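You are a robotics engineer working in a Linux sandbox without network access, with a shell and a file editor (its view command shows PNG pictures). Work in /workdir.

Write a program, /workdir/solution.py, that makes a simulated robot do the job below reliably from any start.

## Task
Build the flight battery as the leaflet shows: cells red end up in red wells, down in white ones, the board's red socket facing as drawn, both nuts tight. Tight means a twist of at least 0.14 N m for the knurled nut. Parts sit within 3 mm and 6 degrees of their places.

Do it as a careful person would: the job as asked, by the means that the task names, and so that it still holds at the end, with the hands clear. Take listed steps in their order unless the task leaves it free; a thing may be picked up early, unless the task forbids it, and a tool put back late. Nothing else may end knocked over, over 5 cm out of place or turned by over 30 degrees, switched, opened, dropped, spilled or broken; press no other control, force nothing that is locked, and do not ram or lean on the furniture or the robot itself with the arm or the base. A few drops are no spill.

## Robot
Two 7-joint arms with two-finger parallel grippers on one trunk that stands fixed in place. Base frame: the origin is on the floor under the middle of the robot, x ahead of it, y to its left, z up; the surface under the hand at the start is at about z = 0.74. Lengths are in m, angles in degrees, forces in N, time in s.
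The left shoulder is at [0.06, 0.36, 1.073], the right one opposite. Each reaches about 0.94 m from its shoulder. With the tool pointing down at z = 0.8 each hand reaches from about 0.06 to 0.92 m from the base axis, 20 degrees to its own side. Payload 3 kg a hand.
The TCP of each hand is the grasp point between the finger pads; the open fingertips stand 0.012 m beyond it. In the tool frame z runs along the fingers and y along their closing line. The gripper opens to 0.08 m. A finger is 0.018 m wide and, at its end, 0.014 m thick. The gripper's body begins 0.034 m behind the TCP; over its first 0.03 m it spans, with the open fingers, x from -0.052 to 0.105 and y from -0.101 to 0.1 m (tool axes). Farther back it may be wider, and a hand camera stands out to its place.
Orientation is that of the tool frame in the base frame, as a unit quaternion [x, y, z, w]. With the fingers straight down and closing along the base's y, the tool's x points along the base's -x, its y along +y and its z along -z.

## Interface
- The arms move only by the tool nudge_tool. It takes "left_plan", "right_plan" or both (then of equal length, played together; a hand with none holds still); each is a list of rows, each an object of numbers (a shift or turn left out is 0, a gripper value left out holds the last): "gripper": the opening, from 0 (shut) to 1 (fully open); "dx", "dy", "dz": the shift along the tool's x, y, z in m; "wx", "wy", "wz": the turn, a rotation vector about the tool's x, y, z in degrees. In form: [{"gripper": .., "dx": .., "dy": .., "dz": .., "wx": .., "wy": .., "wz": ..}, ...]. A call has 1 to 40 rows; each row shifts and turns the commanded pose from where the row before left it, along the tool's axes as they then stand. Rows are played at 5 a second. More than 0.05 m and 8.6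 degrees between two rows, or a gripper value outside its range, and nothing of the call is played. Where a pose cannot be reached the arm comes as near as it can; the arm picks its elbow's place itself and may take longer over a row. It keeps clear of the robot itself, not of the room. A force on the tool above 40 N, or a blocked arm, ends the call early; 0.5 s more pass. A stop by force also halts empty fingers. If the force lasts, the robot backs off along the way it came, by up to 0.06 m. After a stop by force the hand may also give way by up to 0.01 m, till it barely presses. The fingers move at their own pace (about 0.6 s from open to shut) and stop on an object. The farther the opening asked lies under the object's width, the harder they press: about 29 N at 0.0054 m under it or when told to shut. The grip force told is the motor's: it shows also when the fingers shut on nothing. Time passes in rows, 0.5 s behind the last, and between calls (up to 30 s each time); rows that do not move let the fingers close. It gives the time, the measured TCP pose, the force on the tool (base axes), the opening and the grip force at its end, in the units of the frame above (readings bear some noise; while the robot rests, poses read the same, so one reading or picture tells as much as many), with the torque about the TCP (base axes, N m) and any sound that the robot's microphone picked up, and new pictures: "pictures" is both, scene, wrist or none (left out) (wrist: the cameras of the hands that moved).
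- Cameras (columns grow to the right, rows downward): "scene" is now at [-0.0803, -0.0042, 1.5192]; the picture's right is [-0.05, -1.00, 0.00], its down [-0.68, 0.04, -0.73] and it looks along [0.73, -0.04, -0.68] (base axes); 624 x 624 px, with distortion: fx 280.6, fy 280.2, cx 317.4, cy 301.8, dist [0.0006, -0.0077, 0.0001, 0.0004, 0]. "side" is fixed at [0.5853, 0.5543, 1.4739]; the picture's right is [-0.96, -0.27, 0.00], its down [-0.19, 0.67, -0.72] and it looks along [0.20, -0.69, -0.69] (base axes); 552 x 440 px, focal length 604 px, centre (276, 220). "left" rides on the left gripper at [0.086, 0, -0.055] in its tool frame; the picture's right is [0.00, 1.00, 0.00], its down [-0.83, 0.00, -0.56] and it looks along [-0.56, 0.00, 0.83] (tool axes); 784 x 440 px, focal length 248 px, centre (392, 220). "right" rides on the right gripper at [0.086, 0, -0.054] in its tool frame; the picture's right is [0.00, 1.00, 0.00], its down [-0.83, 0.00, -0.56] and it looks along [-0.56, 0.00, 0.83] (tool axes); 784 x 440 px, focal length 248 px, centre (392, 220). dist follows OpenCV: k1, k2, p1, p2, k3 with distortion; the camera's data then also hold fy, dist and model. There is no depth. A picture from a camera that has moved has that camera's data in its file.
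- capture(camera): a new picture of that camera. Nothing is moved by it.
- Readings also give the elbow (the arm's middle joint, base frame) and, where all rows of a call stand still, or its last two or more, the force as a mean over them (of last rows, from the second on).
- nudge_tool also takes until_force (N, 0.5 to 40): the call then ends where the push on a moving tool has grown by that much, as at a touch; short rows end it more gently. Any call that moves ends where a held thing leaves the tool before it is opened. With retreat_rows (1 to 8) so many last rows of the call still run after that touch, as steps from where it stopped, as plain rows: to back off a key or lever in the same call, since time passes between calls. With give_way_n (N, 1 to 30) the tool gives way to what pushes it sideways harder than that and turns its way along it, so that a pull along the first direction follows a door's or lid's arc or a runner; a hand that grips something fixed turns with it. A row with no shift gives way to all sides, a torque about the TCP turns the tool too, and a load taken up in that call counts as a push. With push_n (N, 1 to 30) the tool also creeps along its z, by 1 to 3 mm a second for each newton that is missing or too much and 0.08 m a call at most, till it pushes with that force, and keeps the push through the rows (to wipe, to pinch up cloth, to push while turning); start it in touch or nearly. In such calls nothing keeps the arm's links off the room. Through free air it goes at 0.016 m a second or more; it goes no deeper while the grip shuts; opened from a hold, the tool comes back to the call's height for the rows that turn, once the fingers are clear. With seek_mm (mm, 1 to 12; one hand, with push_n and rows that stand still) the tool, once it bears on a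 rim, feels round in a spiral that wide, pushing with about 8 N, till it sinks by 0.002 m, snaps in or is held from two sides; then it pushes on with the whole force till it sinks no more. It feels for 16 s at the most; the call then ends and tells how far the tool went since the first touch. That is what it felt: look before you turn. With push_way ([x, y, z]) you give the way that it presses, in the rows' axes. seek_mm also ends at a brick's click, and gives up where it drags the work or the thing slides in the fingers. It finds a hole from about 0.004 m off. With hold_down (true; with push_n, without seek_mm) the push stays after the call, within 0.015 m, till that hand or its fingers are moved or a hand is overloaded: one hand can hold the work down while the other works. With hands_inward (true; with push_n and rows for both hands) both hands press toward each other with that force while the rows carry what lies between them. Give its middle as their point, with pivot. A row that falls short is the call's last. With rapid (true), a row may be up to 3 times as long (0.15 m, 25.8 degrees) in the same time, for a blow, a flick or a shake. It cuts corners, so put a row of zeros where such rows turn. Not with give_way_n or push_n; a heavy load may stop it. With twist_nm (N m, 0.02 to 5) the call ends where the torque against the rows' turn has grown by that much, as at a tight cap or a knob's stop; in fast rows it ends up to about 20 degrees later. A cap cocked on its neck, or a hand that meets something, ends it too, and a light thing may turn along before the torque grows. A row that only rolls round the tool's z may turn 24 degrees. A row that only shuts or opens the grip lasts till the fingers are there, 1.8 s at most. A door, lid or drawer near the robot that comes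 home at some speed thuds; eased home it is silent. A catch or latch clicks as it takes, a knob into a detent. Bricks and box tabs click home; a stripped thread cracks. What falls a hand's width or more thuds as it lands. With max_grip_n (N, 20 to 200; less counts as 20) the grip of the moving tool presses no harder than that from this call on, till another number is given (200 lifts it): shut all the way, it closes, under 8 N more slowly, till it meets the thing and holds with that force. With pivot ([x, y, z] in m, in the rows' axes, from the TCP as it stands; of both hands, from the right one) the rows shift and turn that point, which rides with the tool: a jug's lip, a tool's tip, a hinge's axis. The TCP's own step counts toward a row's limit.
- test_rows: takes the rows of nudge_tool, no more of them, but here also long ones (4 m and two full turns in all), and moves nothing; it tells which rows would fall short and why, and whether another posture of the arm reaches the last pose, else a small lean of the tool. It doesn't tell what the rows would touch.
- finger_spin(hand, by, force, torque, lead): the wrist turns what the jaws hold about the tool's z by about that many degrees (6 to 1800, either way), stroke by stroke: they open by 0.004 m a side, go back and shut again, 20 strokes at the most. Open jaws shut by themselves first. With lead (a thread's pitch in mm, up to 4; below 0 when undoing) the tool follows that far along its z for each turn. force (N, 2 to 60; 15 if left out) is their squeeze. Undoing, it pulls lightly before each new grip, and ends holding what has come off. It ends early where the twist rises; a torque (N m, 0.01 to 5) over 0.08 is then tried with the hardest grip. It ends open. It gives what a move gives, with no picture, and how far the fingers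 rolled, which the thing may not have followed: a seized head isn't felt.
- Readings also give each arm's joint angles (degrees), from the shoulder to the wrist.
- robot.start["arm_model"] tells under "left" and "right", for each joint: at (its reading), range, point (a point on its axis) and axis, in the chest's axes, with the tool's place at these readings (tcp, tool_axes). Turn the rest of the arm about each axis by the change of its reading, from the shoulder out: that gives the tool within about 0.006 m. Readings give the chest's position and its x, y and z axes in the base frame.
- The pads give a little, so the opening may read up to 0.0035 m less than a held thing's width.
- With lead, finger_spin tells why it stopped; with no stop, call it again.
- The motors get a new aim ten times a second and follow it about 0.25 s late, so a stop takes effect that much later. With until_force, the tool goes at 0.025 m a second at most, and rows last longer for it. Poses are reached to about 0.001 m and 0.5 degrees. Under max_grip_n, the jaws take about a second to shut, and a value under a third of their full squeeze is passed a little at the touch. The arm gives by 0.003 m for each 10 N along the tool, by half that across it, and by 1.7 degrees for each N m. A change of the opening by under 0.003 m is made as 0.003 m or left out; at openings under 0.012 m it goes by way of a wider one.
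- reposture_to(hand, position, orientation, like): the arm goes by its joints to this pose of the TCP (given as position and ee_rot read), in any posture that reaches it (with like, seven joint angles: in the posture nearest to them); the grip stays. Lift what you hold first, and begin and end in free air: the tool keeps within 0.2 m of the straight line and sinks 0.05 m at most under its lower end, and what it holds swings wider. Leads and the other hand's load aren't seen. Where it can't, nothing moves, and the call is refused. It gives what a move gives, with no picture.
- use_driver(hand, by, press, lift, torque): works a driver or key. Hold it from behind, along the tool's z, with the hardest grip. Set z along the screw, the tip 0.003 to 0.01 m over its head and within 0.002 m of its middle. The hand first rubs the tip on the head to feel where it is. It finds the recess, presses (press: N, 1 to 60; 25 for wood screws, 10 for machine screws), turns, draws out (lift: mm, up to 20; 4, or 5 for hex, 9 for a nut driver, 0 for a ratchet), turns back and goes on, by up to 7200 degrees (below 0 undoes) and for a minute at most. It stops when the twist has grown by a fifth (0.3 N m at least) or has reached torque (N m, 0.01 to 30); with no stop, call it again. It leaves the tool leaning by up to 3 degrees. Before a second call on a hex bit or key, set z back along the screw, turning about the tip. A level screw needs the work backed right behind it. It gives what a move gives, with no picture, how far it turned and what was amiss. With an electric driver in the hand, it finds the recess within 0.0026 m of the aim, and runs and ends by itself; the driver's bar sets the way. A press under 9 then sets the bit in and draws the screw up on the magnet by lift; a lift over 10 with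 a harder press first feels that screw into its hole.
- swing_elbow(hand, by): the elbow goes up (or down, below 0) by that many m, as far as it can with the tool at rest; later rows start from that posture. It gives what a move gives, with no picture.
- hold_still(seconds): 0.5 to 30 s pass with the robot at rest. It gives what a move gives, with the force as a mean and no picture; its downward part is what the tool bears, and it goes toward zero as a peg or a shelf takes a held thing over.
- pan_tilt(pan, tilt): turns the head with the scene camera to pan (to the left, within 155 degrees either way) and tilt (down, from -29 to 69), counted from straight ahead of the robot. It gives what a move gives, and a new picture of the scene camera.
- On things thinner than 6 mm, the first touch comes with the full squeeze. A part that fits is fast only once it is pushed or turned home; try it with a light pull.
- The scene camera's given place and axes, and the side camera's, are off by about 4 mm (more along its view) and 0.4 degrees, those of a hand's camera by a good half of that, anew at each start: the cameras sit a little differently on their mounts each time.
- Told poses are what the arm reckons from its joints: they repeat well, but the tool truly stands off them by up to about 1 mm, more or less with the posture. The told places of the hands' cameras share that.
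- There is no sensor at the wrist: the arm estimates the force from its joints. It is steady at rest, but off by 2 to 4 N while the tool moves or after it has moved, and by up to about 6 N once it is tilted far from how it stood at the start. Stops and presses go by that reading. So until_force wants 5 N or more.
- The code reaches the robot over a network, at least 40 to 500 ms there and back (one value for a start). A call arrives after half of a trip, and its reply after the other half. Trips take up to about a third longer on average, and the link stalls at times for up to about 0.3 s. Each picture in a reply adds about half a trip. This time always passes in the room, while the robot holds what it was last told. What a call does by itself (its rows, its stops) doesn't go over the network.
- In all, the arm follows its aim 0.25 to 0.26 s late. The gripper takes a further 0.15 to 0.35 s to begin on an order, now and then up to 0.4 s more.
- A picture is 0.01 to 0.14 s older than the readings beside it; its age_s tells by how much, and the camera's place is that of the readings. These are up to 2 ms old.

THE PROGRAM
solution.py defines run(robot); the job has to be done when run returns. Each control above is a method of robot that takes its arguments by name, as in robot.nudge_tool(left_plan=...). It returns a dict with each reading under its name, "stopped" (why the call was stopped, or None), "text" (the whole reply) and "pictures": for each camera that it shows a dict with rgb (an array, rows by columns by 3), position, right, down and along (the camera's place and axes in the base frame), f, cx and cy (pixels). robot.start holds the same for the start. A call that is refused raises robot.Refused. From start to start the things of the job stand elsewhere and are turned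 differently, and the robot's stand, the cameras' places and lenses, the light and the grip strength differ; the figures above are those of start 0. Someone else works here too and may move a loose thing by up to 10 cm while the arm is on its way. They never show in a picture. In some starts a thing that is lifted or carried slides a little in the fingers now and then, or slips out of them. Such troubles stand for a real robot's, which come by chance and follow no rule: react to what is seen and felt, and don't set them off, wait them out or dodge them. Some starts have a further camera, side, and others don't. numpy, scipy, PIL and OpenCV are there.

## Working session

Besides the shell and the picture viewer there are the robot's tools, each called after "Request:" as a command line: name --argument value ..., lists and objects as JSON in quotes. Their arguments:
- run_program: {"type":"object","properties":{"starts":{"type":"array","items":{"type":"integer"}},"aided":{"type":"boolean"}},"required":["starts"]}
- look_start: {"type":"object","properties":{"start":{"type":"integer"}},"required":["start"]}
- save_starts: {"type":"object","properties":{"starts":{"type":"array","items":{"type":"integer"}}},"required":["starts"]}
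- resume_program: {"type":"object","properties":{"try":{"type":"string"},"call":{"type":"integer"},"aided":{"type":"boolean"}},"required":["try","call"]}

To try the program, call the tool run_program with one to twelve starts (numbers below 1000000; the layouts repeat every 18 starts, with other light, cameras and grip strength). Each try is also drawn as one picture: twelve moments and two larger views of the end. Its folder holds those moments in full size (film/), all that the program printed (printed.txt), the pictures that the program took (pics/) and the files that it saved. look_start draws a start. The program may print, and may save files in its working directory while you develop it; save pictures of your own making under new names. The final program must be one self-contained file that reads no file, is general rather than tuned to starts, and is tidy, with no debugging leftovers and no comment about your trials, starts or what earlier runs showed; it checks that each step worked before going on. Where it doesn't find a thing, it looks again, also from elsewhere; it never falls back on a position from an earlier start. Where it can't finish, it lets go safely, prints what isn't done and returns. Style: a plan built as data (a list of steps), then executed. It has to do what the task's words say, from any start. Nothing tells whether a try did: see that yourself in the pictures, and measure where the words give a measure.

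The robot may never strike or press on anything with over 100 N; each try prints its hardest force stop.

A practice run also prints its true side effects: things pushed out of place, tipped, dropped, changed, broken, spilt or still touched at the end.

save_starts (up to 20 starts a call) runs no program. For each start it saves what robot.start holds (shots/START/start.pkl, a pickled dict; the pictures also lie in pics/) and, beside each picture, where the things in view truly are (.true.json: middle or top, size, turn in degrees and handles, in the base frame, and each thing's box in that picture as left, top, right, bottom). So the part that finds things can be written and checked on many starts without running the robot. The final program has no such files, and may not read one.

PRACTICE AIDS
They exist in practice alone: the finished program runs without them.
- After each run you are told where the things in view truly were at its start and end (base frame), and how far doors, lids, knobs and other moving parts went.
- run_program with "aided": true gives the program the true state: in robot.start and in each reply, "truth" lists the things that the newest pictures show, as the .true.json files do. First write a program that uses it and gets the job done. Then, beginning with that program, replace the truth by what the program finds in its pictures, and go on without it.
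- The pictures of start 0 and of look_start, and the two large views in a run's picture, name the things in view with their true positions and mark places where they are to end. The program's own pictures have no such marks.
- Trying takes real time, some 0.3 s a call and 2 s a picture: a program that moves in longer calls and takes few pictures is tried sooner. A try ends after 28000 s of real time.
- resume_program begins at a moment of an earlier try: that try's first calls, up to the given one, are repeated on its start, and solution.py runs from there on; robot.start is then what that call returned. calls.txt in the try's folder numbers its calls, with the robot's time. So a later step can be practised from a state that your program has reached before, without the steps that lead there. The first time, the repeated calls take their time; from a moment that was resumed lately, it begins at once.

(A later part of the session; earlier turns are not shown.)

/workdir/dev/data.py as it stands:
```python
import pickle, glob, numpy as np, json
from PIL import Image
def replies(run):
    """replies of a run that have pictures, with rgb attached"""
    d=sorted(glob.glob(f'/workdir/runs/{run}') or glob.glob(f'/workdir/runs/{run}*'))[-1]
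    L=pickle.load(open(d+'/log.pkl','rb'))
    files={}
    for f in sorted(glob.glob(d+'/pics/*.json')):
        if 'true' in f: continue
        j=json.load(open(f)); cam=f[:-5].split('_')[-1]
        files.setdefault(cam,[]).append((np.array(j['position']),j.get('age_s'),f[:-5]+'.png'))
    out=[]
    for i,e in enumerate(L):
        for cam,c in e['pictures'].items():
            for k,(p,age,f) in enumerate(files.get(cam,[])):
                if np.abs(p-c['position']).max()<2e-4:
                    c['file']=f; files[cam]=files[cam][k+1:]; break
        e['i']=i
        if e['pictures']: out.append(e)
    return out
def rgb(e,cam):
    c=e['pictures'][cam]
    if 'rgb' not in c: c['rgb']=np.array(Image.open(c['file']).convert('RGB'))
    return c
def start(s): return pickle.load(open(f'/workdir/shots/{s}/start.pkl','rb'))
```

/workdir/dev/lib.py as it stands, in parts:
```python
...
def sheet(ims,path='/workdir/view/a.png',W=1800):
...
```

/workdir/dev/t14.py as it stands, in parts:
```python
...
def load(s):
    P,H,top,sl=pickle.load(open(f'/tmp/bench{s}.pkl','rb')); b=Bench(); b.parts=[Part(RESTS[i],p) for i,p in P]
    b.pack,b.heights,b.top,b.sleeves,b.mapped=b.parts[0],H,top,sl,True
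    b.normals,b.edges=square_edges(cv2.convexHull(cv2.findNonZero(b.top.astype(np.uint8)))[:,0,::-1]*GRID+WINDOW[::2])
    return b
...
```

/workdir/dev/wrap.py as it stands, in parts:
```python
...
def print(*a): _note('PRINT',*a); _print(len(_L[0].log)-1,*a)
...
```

Request:
run_program --starts '[200,201,202,203,204,205,206,207,208,209,210,211]'

```text
start 200: the program ran to its end; ended at 868 s after 332 calls; force stops 0; side effects: none; picture: runs/045_start200/film.png
truly, at the start (base frame, m): pack base middle [0.631, -0.038, 0.78], turned 138.0 degrees; flight cell middle [0.752, 0.134, 0.776], turned -69.0 degrees; flight cell middle [0.767, 0.095, 0.776], turned -19.0 degrees; flight cell middle [0.791, 0.15, 0.776], turned 31.0 degrees; flight cell middle [0.806, 0.11, 0.776], turned 81.0 degrees; flight cell middle [0.83, 0.165, 0.776], turned 131.0 degrees; flight cell middle [0.846, 0.126, 0.776], turned -179.0 degrees; cell spacer middle [0.797, -0.016, 0.746], turned -96.0 degrees; contact board middle [0.737, -0.311, 0.748], turned 10.0 degrees; knurled nut middle [0.631, -0.238, 0.746], turned -96.0 degrees; knurled nut middle [0.579, -0.236, 0.746], turned -33.0 degrees; receiver middle [0.72, -0.525, 0.767], turned -90.0 degrees; card holder middle [0.72, -0.525, 0.747], turned -90.0 degrees; cell holder middle [0.799, 0.13, 0.748], turned -69.0 degrees
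truly, at the end (base frame, m): pack base middle [0.63, 0.001, 0.78], turned 90.0 degrees; flight cell middle [0.647, -0.023, 0.777], turned -39.0 degrees; flight cell middle [0.647, 0.001, 0.777], turned -49.0 degrees; flight cell middle [0.612, 0.025, 0.777], turned -142.0 degrees; flight cell middle [0.647, 0.025, 0.777], turned 7.0 degrees; flight cell middle [0.612, -0.023, 0.777], turned 56.0 degrees; flight cell middle [0.613, 0.001, 0.777], turned 122.0 degrees; cell spacer middle [0.721, -0.001, 0.746], turned -83.0 degrees; contact board middle [0.737, -0.311, 0.748], turned 10.0 degrees; knurled nut middle [0.631, -0.238, 0.746], turned -96.0 degrees; knurled nut middle [0.579, -0.236, 0.746], turned -33.0 degrees; receiver middle [0.72, -0.525, 0.767], turned -90.0 degrees; card holder middle [0.72, -0.525, 0.747], turned -90.0 degrees; timer cover middle [0.725, -0.7, 0.78], turned -90.0 degrees
cell red end up in the well at (-24, -17.5): the cell slipped out of the left hand
cell red end up in the well at (24, -17.5): the cell slipped out of the left hand
cell red end down in the well at (24, 17.5): the cell has to be set down and taken anew
cell red end down in the well at (24, 17.5): the fingers missed the cell
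cell red end down in the well at (24, 17.5): the cell slipped out of the right hand
cell red end down in the well at (24, 17.5): the cell slipped out of the right hand
spacer: the spacer slipped out of the right hand
spacer: the spacer is not where it was
spacer: the spacer is not where it was
spacer: the spacer is not where it was
spacer: the spacer is not where it was
spacer: the spacer is not where it was
spacer: the spacer is not where it was
spacer: the spacer is not where it was
spacer: the spacer is not where it was
spacer: the spacer is not where it was
Not done: spacer; board; screw nut 1 on; screw nut 2 on; turn nut 1 down to the board; tighten nut 2; tighten nut 1; hands clear

start 201: the program ran to its end; ended at 940 s after 424 calls; force stops 0; side effects: none; picture: runs/045_start201/film.png
truly, at the start (base frame, m): pack base middle [0.787, -0.146, 0.78], turned 11.0 degrees; flight cell middle [0.559, 0.038, 0.772], turned 50.0 degrees; flight cell middle [0.744, 0.13, 0.776], turned -53.0 degrees; flight cell middle [0.795, 0.161, 0.776], turned -3.0 degrees; flight cell middle [0.785, 0.121, 0.776], turned 47.0 degrees; flight cell middle [0.835, 0.152, 0.776], turned 97.0 degrees; flight cell middle [0.826, 0.111, 0.776], turned 147.0 degrees; cell spacer middle [0.813, -0.314, 0.746], turned 125.0 degrees; contact board middle [0.734, 0.022, 0.748], turned -169.0 degrees; knurled nut middle [0.617, -0.196, 0.746], turned -105.0 degrees; knurled nut middle [0.66, -0.261, 0.746], turned 164.0 degrees; cell holder middle [0.79, 0.141, 0.748], turned -103.0 degrees; receiver middle [0.72, -0.525, 0.767], turned -90.0 degrees
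truly, at the end (base frame, m): pack base middle [0.706, -0.122, 0.78], turned 112.0 degrees; flight cell middle [0.731, -0.138, 0.777], turned 71.0 degrees; flight cell middle [0.722, -0.115, 0.777], turned -48.0 degrees; flight cell middle [0.713, -0.093, 0.777], turned -11.0 degrees; flight cell middle [0.689, -0.128, 0.777], turned 24.0 degrees; flight cell middle [0.698, -0.15, 0.777], turned 117.0 degrees; flight cell middle [0.681, -0.106, 0.777], turned -42.0 degrees; cell spacer middle [0.706, -0.122, 0.805], turned -68.0 degrees; contact board middle [0.705, -0.122, 0.82], turned 112.0 degrees; knurled nut middle [0.723, -0.166, 0.82], turned 165.0 degrees; knurled nut middle [0.688, -0.077, 0.819], turned 128.0 degrees; receiver middle [0.72, -0.525, 0.767], turned -90.0 degrees; card holder middle [0.72, -0.525, 0.747], turned -90.0 degrees; timer cover middle [0.725, -0.7, 0.78], turned -90.0 degrees
cell red end down in the well at (0, -17.5): the cell doesn't go home
cell red end down in the well at (-24, 17.5): the cell doesn't go home
spacer: the spacer slipped out of the right hand
The flight battery is built.

start 202: the program ran to its end; ended at 826 s after 326 calls; force stops 0; side effects: none; picture: runs/045_start202/film.png
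truly, at the start (base frame, m): pack base middle [0.644, 0.171, 0.78], turned 28.0 degrees; flight cell middle [0.667, 0.014, 0.776], turned -107.0 degrees; flight cell middle [0.655, -0.027, 0.776], turned -57.0 degrees; flight cell middle [0.707, 0.001, 0.776], turned -7.0 degrees; flight cell middle [0.695, -0.039, 0.776], turned 43.0 degrees; flight cell middle [0.747, -0.011, 0.776], turned 93.0 degrees; flight cell middle [0.735, -0.051, 0.776], turned 143.0 degrees; cell spacer middle [0.725, -0.193, 0.746], turned -104.0 degrees; contact board middle [0.681, -0.38, 0.748], turned 21.0 degrees; knurled nut middle [0.627, -0.192, 0.746], turned -16.0 degrees; knurled nut middle [0.619, -0.288, 0.746], turned -63.0 degrees; receiver middle [0.72, -0.525, 0.767], turned -90.0 degrees; cell holder middle [0.701, -0.019, 0.748], turned -107.0 degrees; card holder middle [0.72, -0.525, 0.747], turned -90.0 degrees
truly, at the end (base frame, m): pack base middle [0.615, 0.132, 0.78], turned 94.0 degrees; flight cell middle [0.63, 0.157, 0.777], turned -118.0 degrees; flight cell middle [0.632, 0.133, 0.777], turned -69.0 degrees; flight cell middle [0.634, 0.109, 0.777], turned -32.0 degrees; flight cell middle [0.598, 0.131, 0.777], turned 16.0 degrees; flight cell middle [0.599, 0.107, 0.777], turned 112.0 degrees; flight cell middle [0.596, 0.155, 0.777], turned -148.0 degrees; cell spacer middle [0.614, 0.132, 0.806], turned -86.0 degrees; contact board middle [0.614, 0.132, 0.82], turned 94.0 degrees; knurled nut middle [0.618, 0.084, 0.82], turned -86.0 degrees; knurled nut middle [0.611, 0.18, 0.82], turned -21.0 degrees; receiver middle [0.72, -0.525, 0.767], turned -90.0 degrees; card holder middle [0.72, -0.525, 0.747], turned -90.0 degrees; timer cover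 middle [0.725, -0.7, 0.78], turned -90.0 degrees
The flight battery is built.

start 203: the program ran to its end; ended at 762 s after 346 calls; force stops 0; side effects: none; picture: runs/045_start203/film.png
truly, at the start (base frame, m): pack base middle [0.814, 0.15, 0.78], turned 12.0 degrees; flight cell middle [0.758, 0.33, 0.776], turned -78.0 degrees; flight cell middle [0.767, 0.289, 0.776], turned -28.0 degrees; flight cell middle [0.799, 0.339, 0.776], turned 22.0 degrees; flight cell middle [0.808, 0.298, 0.776], turned 72.0 degrees; flight cell middle [0.84, 0.347, 0.776], turned 122.0 degrees; flight cell middle [0.849, 0.306, 0.776], turned 172.0 degrees; cell spacer middle [0.606, 0.167, 0.746], turned 178.0 degrees; contact board middle [0.716, -0.091, 0.748], turned -92.0 degrees; knurled nut middle [0.616, -0.022, 0.746], turned -167.0 degrees; knurled nut middle [0.709, -0.003, 0.746], turned 145.0 degrees; receiver middle [0.72, -0.325, 0.767], turned -90.0 degrees; card holder middle [0.72, -0.325, 0.747], turned -90.0 degrees; cell holder middle [0.804, 0.318, 0.748], turned -78.0 degrees
truly, at the end (base frame, m): pack base middle [0.725, 0.119, 0.78], turned 101.0 degrees; flight cell middle [0.747, 0.098, 0.777], turned -126.0 degrees; flight cell middle [0.742, 0.122, 0.777], turned -61.0 degrees; flight cell middle [0.737, 0.146, 0.777], turned 65.0 degrees; flight cell middle [0.708, 0.115, 0.777], turned 23.0 degrees; flight cell middle [0.712, 0.091, 0.777], turned 89.0 degrees; flight cell middle [0.703, 0.139, 0.777], turned -127.0 degrees; cell spacer middle [0.725, 0.119, 0.805], turned 101.0 degrees; contact board middle [0.725, 0.118, 0.82], turned 101.0 degrees; knurled nut middle [0.716, 0.166, 0.819], turned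 106.0 degrees; knurled nut middle [0.734, 0.071, 0.82], turned 78.0 degrees; timer cover middle [0.725, -0.5, 0.78], turned -90.0 degrees; receiver middle [0.72, -0.325, 0.767], turned -90.0 degrees; card holder middle [0.72, -0.325, 0.747], turned -90.0 degrees; cell holder middle [0.804, 0.318, 0.748], turned -78.0 degrees; lap timer leaflet middle [1.014, -0.5, 0.873], turned -90.0 degrees
cell red end down in the well at (24, 17.5): the right hand can't put the cell in as it holds it
The flight battery is built.

start 204: the program ran to its end; ended at 723 s after 325 calls; force stops 0; side effects: none; picture: runs/045_start204/film.png
truly, at the start (base frame, m): 
truly, at the end (base frame, m): pack base middle [0.704, -0.03, 0.78], turned 94.0 degrees; flight cell middle [0.723, -0.052, 0.777], turned -138.0 degrees; flight cell middle [0.721, -0.028, 0.777], turned -70.0 degrees; flight cell middle [0.719, -0.004, 0.777], turned 55.0 degrees; flight cell middle [0.687, -0.031, 0.777], turned 17.0 degrees; flight cell middle [0.688, -0.055, 0.777], turned 80.0 degrees; flight cell middle [0.684, -0.007, 0.777], turned -120.0 degrees; cell spacer middle [0.704, -0.03, 0.805], turned -86.0 degrees; contact board middle [0.704, -0.03, 0.82], turned 95.0 degrees; knurled nut middle [0.7, 0.018, 0.819], turned -93.0 degrees; knurled nut middle [0.707, -0.078, 0.82], turned 135.0 degrees; receiver middle [0.72, -0.425, 0.767], turned -90.0 degrees; timer cover middle [0.725, -0.6, 0.78], turned -90.0 degrees; card holder middle [0.72, -0.425, 0.747], turned -90.0 degrees; cell holder middle [0.681, 0.202, 0.748], turned -95.0 degrees
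The flight battery is built.

start 205: the program ran to its end; ended at 741 s after 327 calls; force stops 0; side effects: none; picture: runs/045_start205/film.png
truly, at the start (base frame, m): 
truly, at the end (base frame, m): pack base middle [0.72, -0.001, 0.78], turned -100.0 degrees; flight cell middle [0.707, 0.026, 0.777], turned -58.0 degrees; flight cell middle [0.703, 0.002, 0.777], turned -54.0 degrees; flight cell middle [0.699, -0.022, 0.777], turned -48.0 degrees; flight cell middle [0.737, -0.004, 0.777], turned 1.0 degrees; flight cell middle [0.741, 0.019, 0.777], turned 82.0 degrees; flight cell middle [0.733, -0.028, 0.777], turned -153.0 degrees; cell spacer middle [0.72, -0.001, 0.805], turned 80.0 degrees; contact board middle [0.72, -0.001, 0.82], turned -100.0 degrees; knurled nut middle [0.729, 0.046, 0.82], turned 28.0 degrees; knurled nut middle [0.712, -0.049, 0.819], turned 41.0 degrees; receiver middle [0.72, -0.475, 0.767], turned -90.0 degrees; card holder middle [0.72, -0.475, 0.747], turned -90.0 degrees; timer cover middle [0.725, -0.65, 0.78], turned -90.0 degrees; cell holder middle [0.655, 0.157, 0.748], turned -78.0 degrees
The flight battery is built.

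start 206: the program ran to its end; ended at 707 s after 332 calls; force stops 0; side effects: none; picture: runs/045_start206/film.png
truly, at the start (base frame, m): 
truly, at the end (base frame, m): pack base middle [0.633, 0.003, 0.78], turned 90.0 degrees; flight cell middle [0.651, -0.021, 0.777], turned -145.0 degrees; flight cell middle [0.616, -0.022, 0.777], turned -92.0 degrees; flight cell middle [0.615, 0.002, 0.777], turned 50.0 degrees; flight cell middle [0.615, 0.026, 0.777], turned -38.0 degrees; flight cell middle [0.65, 0.003, 0.777], turned 74.0 degrees; flight cell middle [0.65, 0.027, 0.777], turned 107.0 degrees; cell spacer middle [0.633, 0.003, 0.805], turned 91.0 degrees; contact board middle [0.633, 0.003, 0.82], turned 91.0 degrees; knurled nut middle [0.633, -0.045, 0.82], turned -78.0 degrees; knurled nut middle [0.633, 0.051, 0.819], turned -151.0 degrees; receiver middle [0.72, -0.425, 0.767], turned -90.0 degrees; timer cover middle [0.725, -0.6, 0.78], turned -90.0 degrees; card holder middle [0.72, -0.425, 0.747], turned -90.0 degrees; cell holder middle [0.72, 0.26, 0.748], turned -82.0 degrees
The flight battery is built.

start 207: the program ran to its end; ended at 773 s after 359 calls; force stops 0; side effects: none; picture: runs/045_start207/film.png
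truly, at the start (base frame, m): 
truly, at the end (base frame, m): pack base middle [0.629, -0.001, 0.78], turned -90.0 degrees; flight cell middle [0.647, -0.001, 0.777], turned -102.0 degrees; flight cell middle [0.646, 0.023, 0.777], turned -54.0 degrees; flight cell middle [0.612, -0.025, 0.777], turned -49.0 degrees; flight cell middle [0.612, 0.023, 0.777], turned 15.0 degrees; flight cell middle [0.612, -0.001, 0.777], turned 96.0 degrees; flight cell middle [0.647, -0.025, 0.777], turned -93.0 degrees; cell spacer middle [0.629, -0.001, 0.806], turned 90.0 degrees; contact board middle [0.629, -0.001, 0.82], turned -90.0 degrees; knurled nut middle [0.629, 0.047, 0.82], turned 69.0 degrees; knurled nut middle [0.63, -0.049, 0.82], turned 124.0 degrees; receiver middle [0.72, -0.475, 0.767], turned -90.0 degrees; card holder middle [0.72, -0.475, 0.747], turned -90.0 degrees; timer cover middle [0.725, -0.65, 0.78], turned -90.0 degrees
cell red end down in the well at (24, 17.5): the cell slipped out of the left hand
The flight battery is built.

start 208: the program ran to its end; ended at 681 s after 325 calls; force stops 0; side effects: none; picture: runs/045_start208/film.png
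truly, at the start (base frame, m): pack base middle [0.783, 0.12, 0.78], turned -75.0 degrees; flight cell middle [0.587, 0.289, 0.772], turned -53.0 degrees; flight cell middle [0.723, 0.272, 0.776], turned -71.0 degrees; flight cell middle [0.78, 0.286, 0.776], turned -21.0 degrees; flight cell middle [0.759, 0.25, 0.776], turned 29.0 degrees; flight cell middle [0.816, 0.265, 0.776], turned 79.0 degrees; flight cell middle [0.795, 0.229, 0.776], turned 129.0 degrees; cell spacer middle [0.763, -0.038, 0.746], turned -22.0 degrees; contact board middle [0.647, -0.198, 0.748], turned 172.0 degrees; knurled nut middle [0.632, -0.031, 0.746], turned -101.0 degrees; knurled nut middle [0.651, 0.166, 0.746], turned -7.0 degrees; receiver middle [0.72, -0.325, 0.767], turned -90.0 degrees; card holder middle [0.72, -0.325, 0.747], turned -90.0 degrees; cell holder middle [0.77, 0.268, 0.748], turned -121.0 degrees
truly, at the end (base frame, m): pack base middle [0.671, 0.042, 0.78], turned -118.0 degrees; flight cell middle [0.668, 0.072, 0.777], turned -109.0 degrees; flight cell middle [0.656, 0.051, 0.777], turned -144.0 degrees; flight cell middle [0.675, 0.013, 0.777], turned 44.0 degrees; flight cell middle [0.687, 0.034, 0.777], turned -108.0 degrees; flight cell middle [0.698, 0.055, 0.777], turned 20.0 degrees; flight cell middle [0.645, 0.029, 0.777], turned 85.0 degrees; cell spacer middle [0.672, 0.042, 0.805], turned -119.0 degrees; contact board middle [0.671, 0.042, 0.82], turned -119.0 degrees; knurled nut middle [0.649, 0.0, 0.819], turned 151.0 degrees; knurled nut middle [0.694, 0.084, 0.82], turned -110.0 degrees; timer cover middle [0.725, -0.5, 0.78], turned -90.0 degrees; receiver middle [0.72, -0.325, 0.767], turned -90.0 degrees; card holder middle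 [0.72, -0.325, 0.747], turned -90.0 degrees; cell holder middle [0.77, 0.268, 0.748], turned -121.0 degrees; lap timer leaflet middle [1.014, -0.5, 0.873], turned -90.0 degrees
The flight battery is built.

start 209: the program ran to its end; ended at 745 s after 325 calls; force stops 0; side effects: none; picture: runs/045_start209/film.png
truly, at the start (base frame, m): 
truly, at the end (base frame, m): pack base middle [0.629, 0.134, 0.78], turned -83.0 degrees; flight cell middle [0.608, 0.155, 0.777], turned -127.0 degrees; flight cell middle [0.611, 0.132, 0.777], turned -63.0 degrees; flight cell middle [0.615, 0.108, 0.777], turned -27.0 degrees; flight cell middle [0.646, 0.136, 0.777], turned -7.0 degrees; flight cell middle [0.643, 0.16, 0.777], turned 87.0 degrees; flight cell middle [0.649, 0.113, 0.777], turned -51.0 degrees; cell spacer middle [0.629, 0.134, 0.805], turned -82.0 degrees; contact board middle [0.629, 0.134, 0.82], turned -82.0 degrees; knurled nut middle [0.622, 0.181, 0.82], turned -136.0 degrees; knurled nut middle [0.635, 0.086, 0.819], turned -103.0 degrees; timer cover middle [0.725, -0.5, 0.78], turned -90.0 degrees; receiver middle [0.72, -0.325, 0.767], turned -90.0 degrees; card holder middle [0.72, -0.325, 0.747], turned -90.0 degrees; lap timer leaflet middle [1.014, -0.5, 0.873], turned -90.0 degrees
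The flight battery is built.

start 210: the program ran to its end; ended at 808 s after 327 calls; force stops 0; side effects: none; picture: runs/045_start210/film.png
truly, at the start (base frame, m): pack base middle [0.603, -0.043, 0.78], turned -93.0 degrees; flight cell middle [0.663, 0.146, 0.776], turned -66.0 degrees; flight cell middle [0.679, 0.107, 0.776], turned -16.0 degrees; flight cell middle [0.701, 0.163, 0.776], turned 34.0 degrees; flight cell middle [0.718, 0.124, 0.776], turned 84.0 degrees; flight cell middle [0.739, 0.18, 0.776], turned 134.0 degrees; flight cell middle [0.756, 0.141, 0.776], turned -176.0 degrees; cell spacer middle [0.842, -0.338, 0.746], turned -89.0 degrees; contact board middle [0.782, -0.087, 0.748], turned -81.0 degrees; knurled nut middle [0.589, -0.287, 0.746], turned -150.0 degrees; knurled nut middle [0.674, -0.291, 0.746], turned 126.0 degrees; cell holder middle [0.709, 0.144, 0.748], turned -66.0 degrees; receiver middle [0.72, -0.525, 0.767], turned -90.0 degrees; card holder middle [0.72, -0.525, 0.747], turned -90.0 degrees
truly, at the end (base frame, m): pack base middle [0.63, -0.012, 0.78], turned -86.0 degrees; flight cell middle [0.611, 0.011, 0.777], turned -49.0 degrees; flight cell middle [0.646, 0.014, 0.777], turned -28.0 degrees; flight cell middle [0.614, -0.036, 0.777], turned 52.0 degrees; flight cell middle [0.648, -0.01, 0.777], turned 15.0 degrees; flight cell middle [0.613, -0.012, 0.777], turned 108.0 degrees; flight cell middle [0.649, -0.034, 0.777], turned -150.0 degrees; cell spacer middle [0.63, -0.012, 0.805], turned -86.0 degrees; contact board middle [0.63, -0.011, 0.82], turned -86.0 degrees; knurled nut middle [0.633, -0.059, 0.819], turned -160.0 degrees; knurled nut middle [0.627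, 0.036, 0.82], turned 121.0 degrees; receiver middle [0.72, -0.525, 0.767], turned -90.0 degrees; card holder middle [0.72, -0.525, 0.747], turned -90.0 degrees; timer cover middle [0.725, -0.7, 0.78], turned -90.0 degrees
The flight battery is built.

start 211: the program ran to its end; ended at 705 s after 326 calls; force stops 0; side effects: none; picture: runs/045_start211/film.png
truly, at the start (base frame, m): 
truly, at the end (base frame, m): pack base middle [0.719, -0.092, 0.78], turned 94.0 degrees; flight cell middle [0.7, -0.069, 0.777], turned 114.0 degrees; flight cell middle [0.737, -0.091, 0.777], turned 5.0 degrees; flight cell middle [0.702, -0.093, 0.777], turned -37.0 degrees; flight cell middle [0.739, -0.114, 0.777], turned 106.0 degrees; flight cell middle [0.704, -0.117, 0.777], turned 94.0 degrees; flight cell middle [0.735, -0.067, 0.777], turned 145.0 degrees; cell spacer middle [0.72, -0.092, 0.805], turned -86.0 degrees; contact board middle [0.72, -0.092, 0.82], turned 94.0 degrees; knurled nut middle [0.716, -0.044, 0.82], turned 104.0 degrees; knurled nut middle [0.723, -0.14, 0.819], turned -46.0 degrees; receiver middle [0.72, -0.475, 0.767], turned -90.0 degrees; card holder middle [0.72, -0.475, 0.747], turned -90.0 degrees; timer cover middle [0.725, -0.65, 0.78], turned -90.0 degrees; cell holder middle [0.726, 0.205, 0.748], turned -80.0 degrees
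The flight battery is built.
```

```bash
cd /workdir/dev; ls ../runs/045_start200/pics | grep png | tail -42 | tr '\n' ' '; python3 - <<'EOF'
import glob,numpy as np
from PIL import Image
from lib import sheet
fs=sorted(glob.glob('/workdir/runs/045_start200/pics/*.png'))[-7:]
print(fs)
sheet([np.array(Image.open(f).convert('RGB')) for f in fs[-4:]+fs[:1]+fs[2:3]],W=1570)
EOF
```

```text
309_right.png 311_right.png 315_left.png 315_right.png 316_left.png 316_right.png 317_left.png 317_right.png 323_left.png 325_left.png 330_left.png 330_right.png 331_left.png 331_right.png 332_left.png 332_right.png 337_left.png 340_right.png 344_left.png 344_right.png 345_left.png 345_right.png 346_left.png 346_right.png 351_left.png 353_left.png 357_left.png 357_right.png 358_left.png 358_right.png 359_left.png 359_right.png 363_left.png 367_right.png 371_left.png 371_right.png 372_left.png 372_right.png 373_left.png 373_right.png 377_right.png 381_left.png ['/workdir/runs/045_start200/pics/371_right.png', '/workdir/runs/045_start200/pics/372_left.png', '/workdir/runs/045_start200/pics/372_right.png', '/workdir/runs/045_start200/pics/373_left.png', '/workdir/runs/045_start200/pics/373_right.png', '/workdir/runs/045_start200/pics/377_right.png', '/workdir/runs/045_start200/pics/381_left.png']
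```

View /workdir/view/a.png

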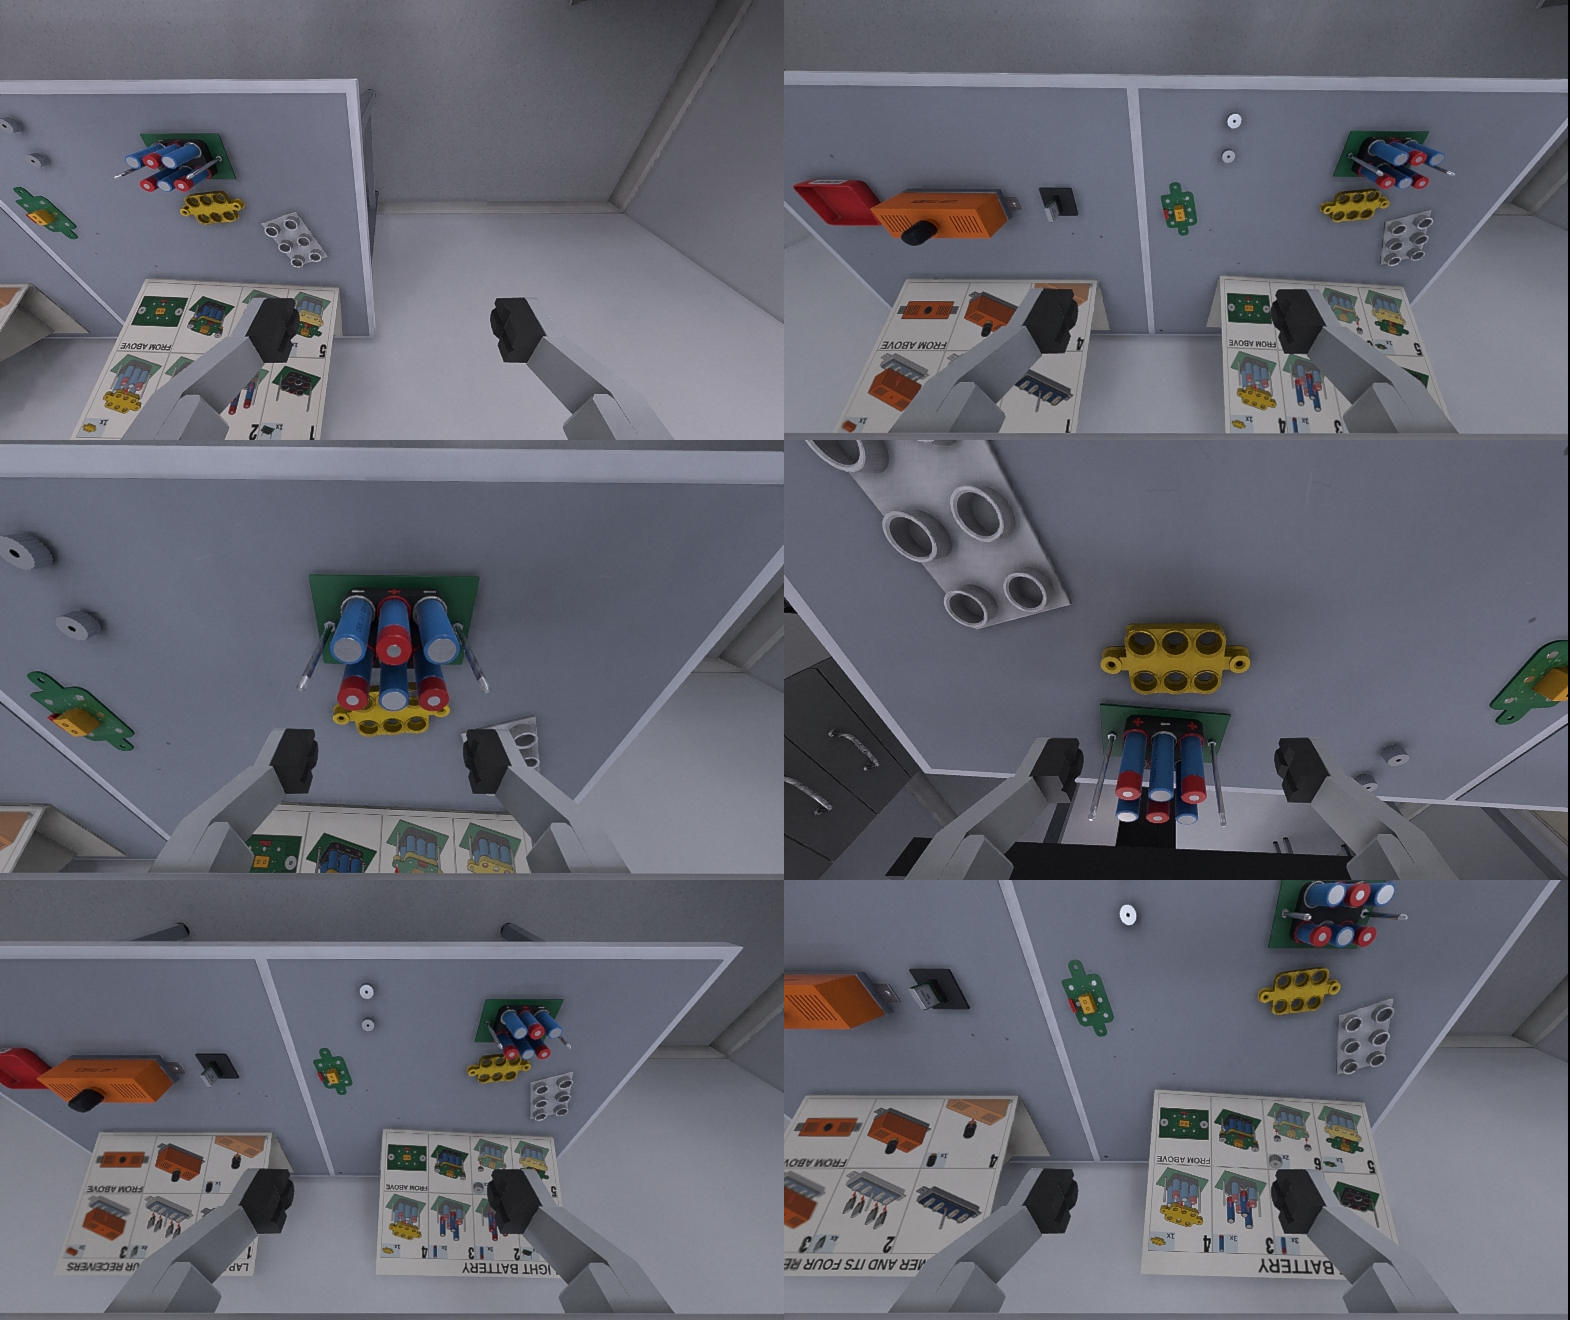

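```bash
cd /workdir/dev; cat t38.py; cat > t65.py <<'EOF'
import pickle,glob,numpy as np,collections
for d in sorted(glob.glob('/workdir/runs/*')):
    try: L=pickle.load(open(d+'/log.pkl','rb'))
    except Exception: continue
    seen=collections.OrderedDict()
    for i,e in enumerate(L):
        for t in e.get('truth',[]):
            if t['name'] in('knurled nut','cell spacer','contact board','pack base') and t['tilt']>12 and all(np.linalg.norm(np.array(e[h+'_position'])-t['centre'])>0.08 for h in('left','right')):
                seen.setdefault((t['name'],round(t['tilt']/10)*10,round(t['centre'][2],2)),i)
    if seen: print(d.split('/')[-1],dict(seen))
EOF
python3 t65.py; for p in spacer board nut base; do echo $p $(grep -l "$p slipped" ../runs/0{20,25,26,30,34,36,37,45}*/printed.txt | wc -l); done
```

```text
"""all drops: where, and how the thing came to rest"""
import pickle,glob,sys,re,numpy as np
np.set_printoptions(suppress=True,precision=0,linewidth=200)
NAME={'base':'pack base','spacer':'cell spacer','board':'contact board','nut':'knurled nut','cell':'flight cell'}
for d in sorted(sum((glob.glob('/workdir/runs/%s*'%a) for a in sys.argv[1:]),[])):
    L=pickle.load(open(d+'/log.pkl','rb')); N=open(d+'/notes.txt').read().split('\n')
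    for k,l in enumerate(N):
        m=re.match(r' *(\d+) PRINT .*the (\w+) slipped out of the (\w+)',l)
        if not m: continue
        i,name,h=int(m[1]),NAME[m[2]],m[3]; art=any('DROP' in x for x in N[k-2:k])
        p=np.array(L[i][h+'_position'])
        before=[t for t in L[i-3]['truth'] if t['name']==name]
        sv=[int(x.split()[0]) for x in N[k:] if 'survey' in x]
        if not sv: continue
        after=[t for e in L[sv[0]-4:sv[0]+1] for t in e['truth'] if t['name']==name]
        new=[t for t in after if all(np.linalg.norm(np.array(t['centre'])-b['centre'])>0.002 for b in before)]
        t=max(new,key=lambda t:min([np.linalg.norm(np.array(t['centre'])-b['centre']) for b in before]+[9])) if new else None
        nxt=[x for x in N[k+1:] if 'PRINT' in x or 'STEP' in x]
        print(d.split('start')[-1],i,'art' if art else 'NAT',m[2],'at',p*1000,'->',(np.array(t['centre'])*1000,'tilt',t['tilt'],'d %.0f'%(1000*np.linalg.norm(t['centre'][:2]-p[:2]))) if t else 'unseen','|',nxt[0].split(':')[-1][:45] if 'PRINT' in nxt[0] and 'slipped' not in nxt[0] else '')
020_start17 {('knurled nut', 40, 0.75): 184}
025_start15 {('knurled nut', 50, 0.88): 243, ('knurled nut', 40, 0.87): 244, ('pack base', 20, 0.79): 245, ('cell spacer', 20, 0.81): 245, ('contact board', 20, 0.83): 245, ('knurled nut', 20, 0.83): 245, ('knurled nut', 20, 0.82): 271, ('knurled nut', 80, 0.86): 272, ('knurled nut', 70, 0.87): 273}
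025_start59 {('knurled nut', 30, 0.83): 228, ('knurled nut', 20, 0.83): 230}
026_start74 {('cell spacer', 180, 0.75): 133}
026_start75 {('cell spacer', 20, 0.76): 205}
026_start81 {('cell spacer', 90, 0.03): 144, ('cell spacer', 180, 0.01): 145}
030_start85 {('cell spacer', 10, 0.75): 116}
030_start91 {('cell spacer', 60, 0.78): 120, ('cell spacer', 70, 0.77): 178}
030_start93 {('knurled nut', 90, 0.75): 218}
031_start103 {('knurled nut', 10, 0.75): 155, ('knurled nut', 90, 0.75): 156, ('cell spacer', 90, 0.8): 232, ('contact board', 90, 0.8): 232, ('pack base', 90, 0.8): 233, ('knurled nut', 90, 0.84): 233}
032_start1 {('knurled nut', 90, 0.75): 26}
032_start16 {('knurled nut', 90, 0.75): 13}
032_start2 {('knurled nut', 90, 0.75): 13}
032_start4 {('knurled nut', 90, 0.75): 13}
032_start5 {('knurled nut', 90, 0.75): 14}
033_start1 {('knurled nut', 90, 0.75): 13}
033_start2 {('knurled nut', 90, 0.75): 14}
033_start5 {('knurled nut', 90, 0.75): 14}
033_start6 {('knurled nut', 90, 0.75): 33}
spacer 12
board 8
nut 13
base 3
```

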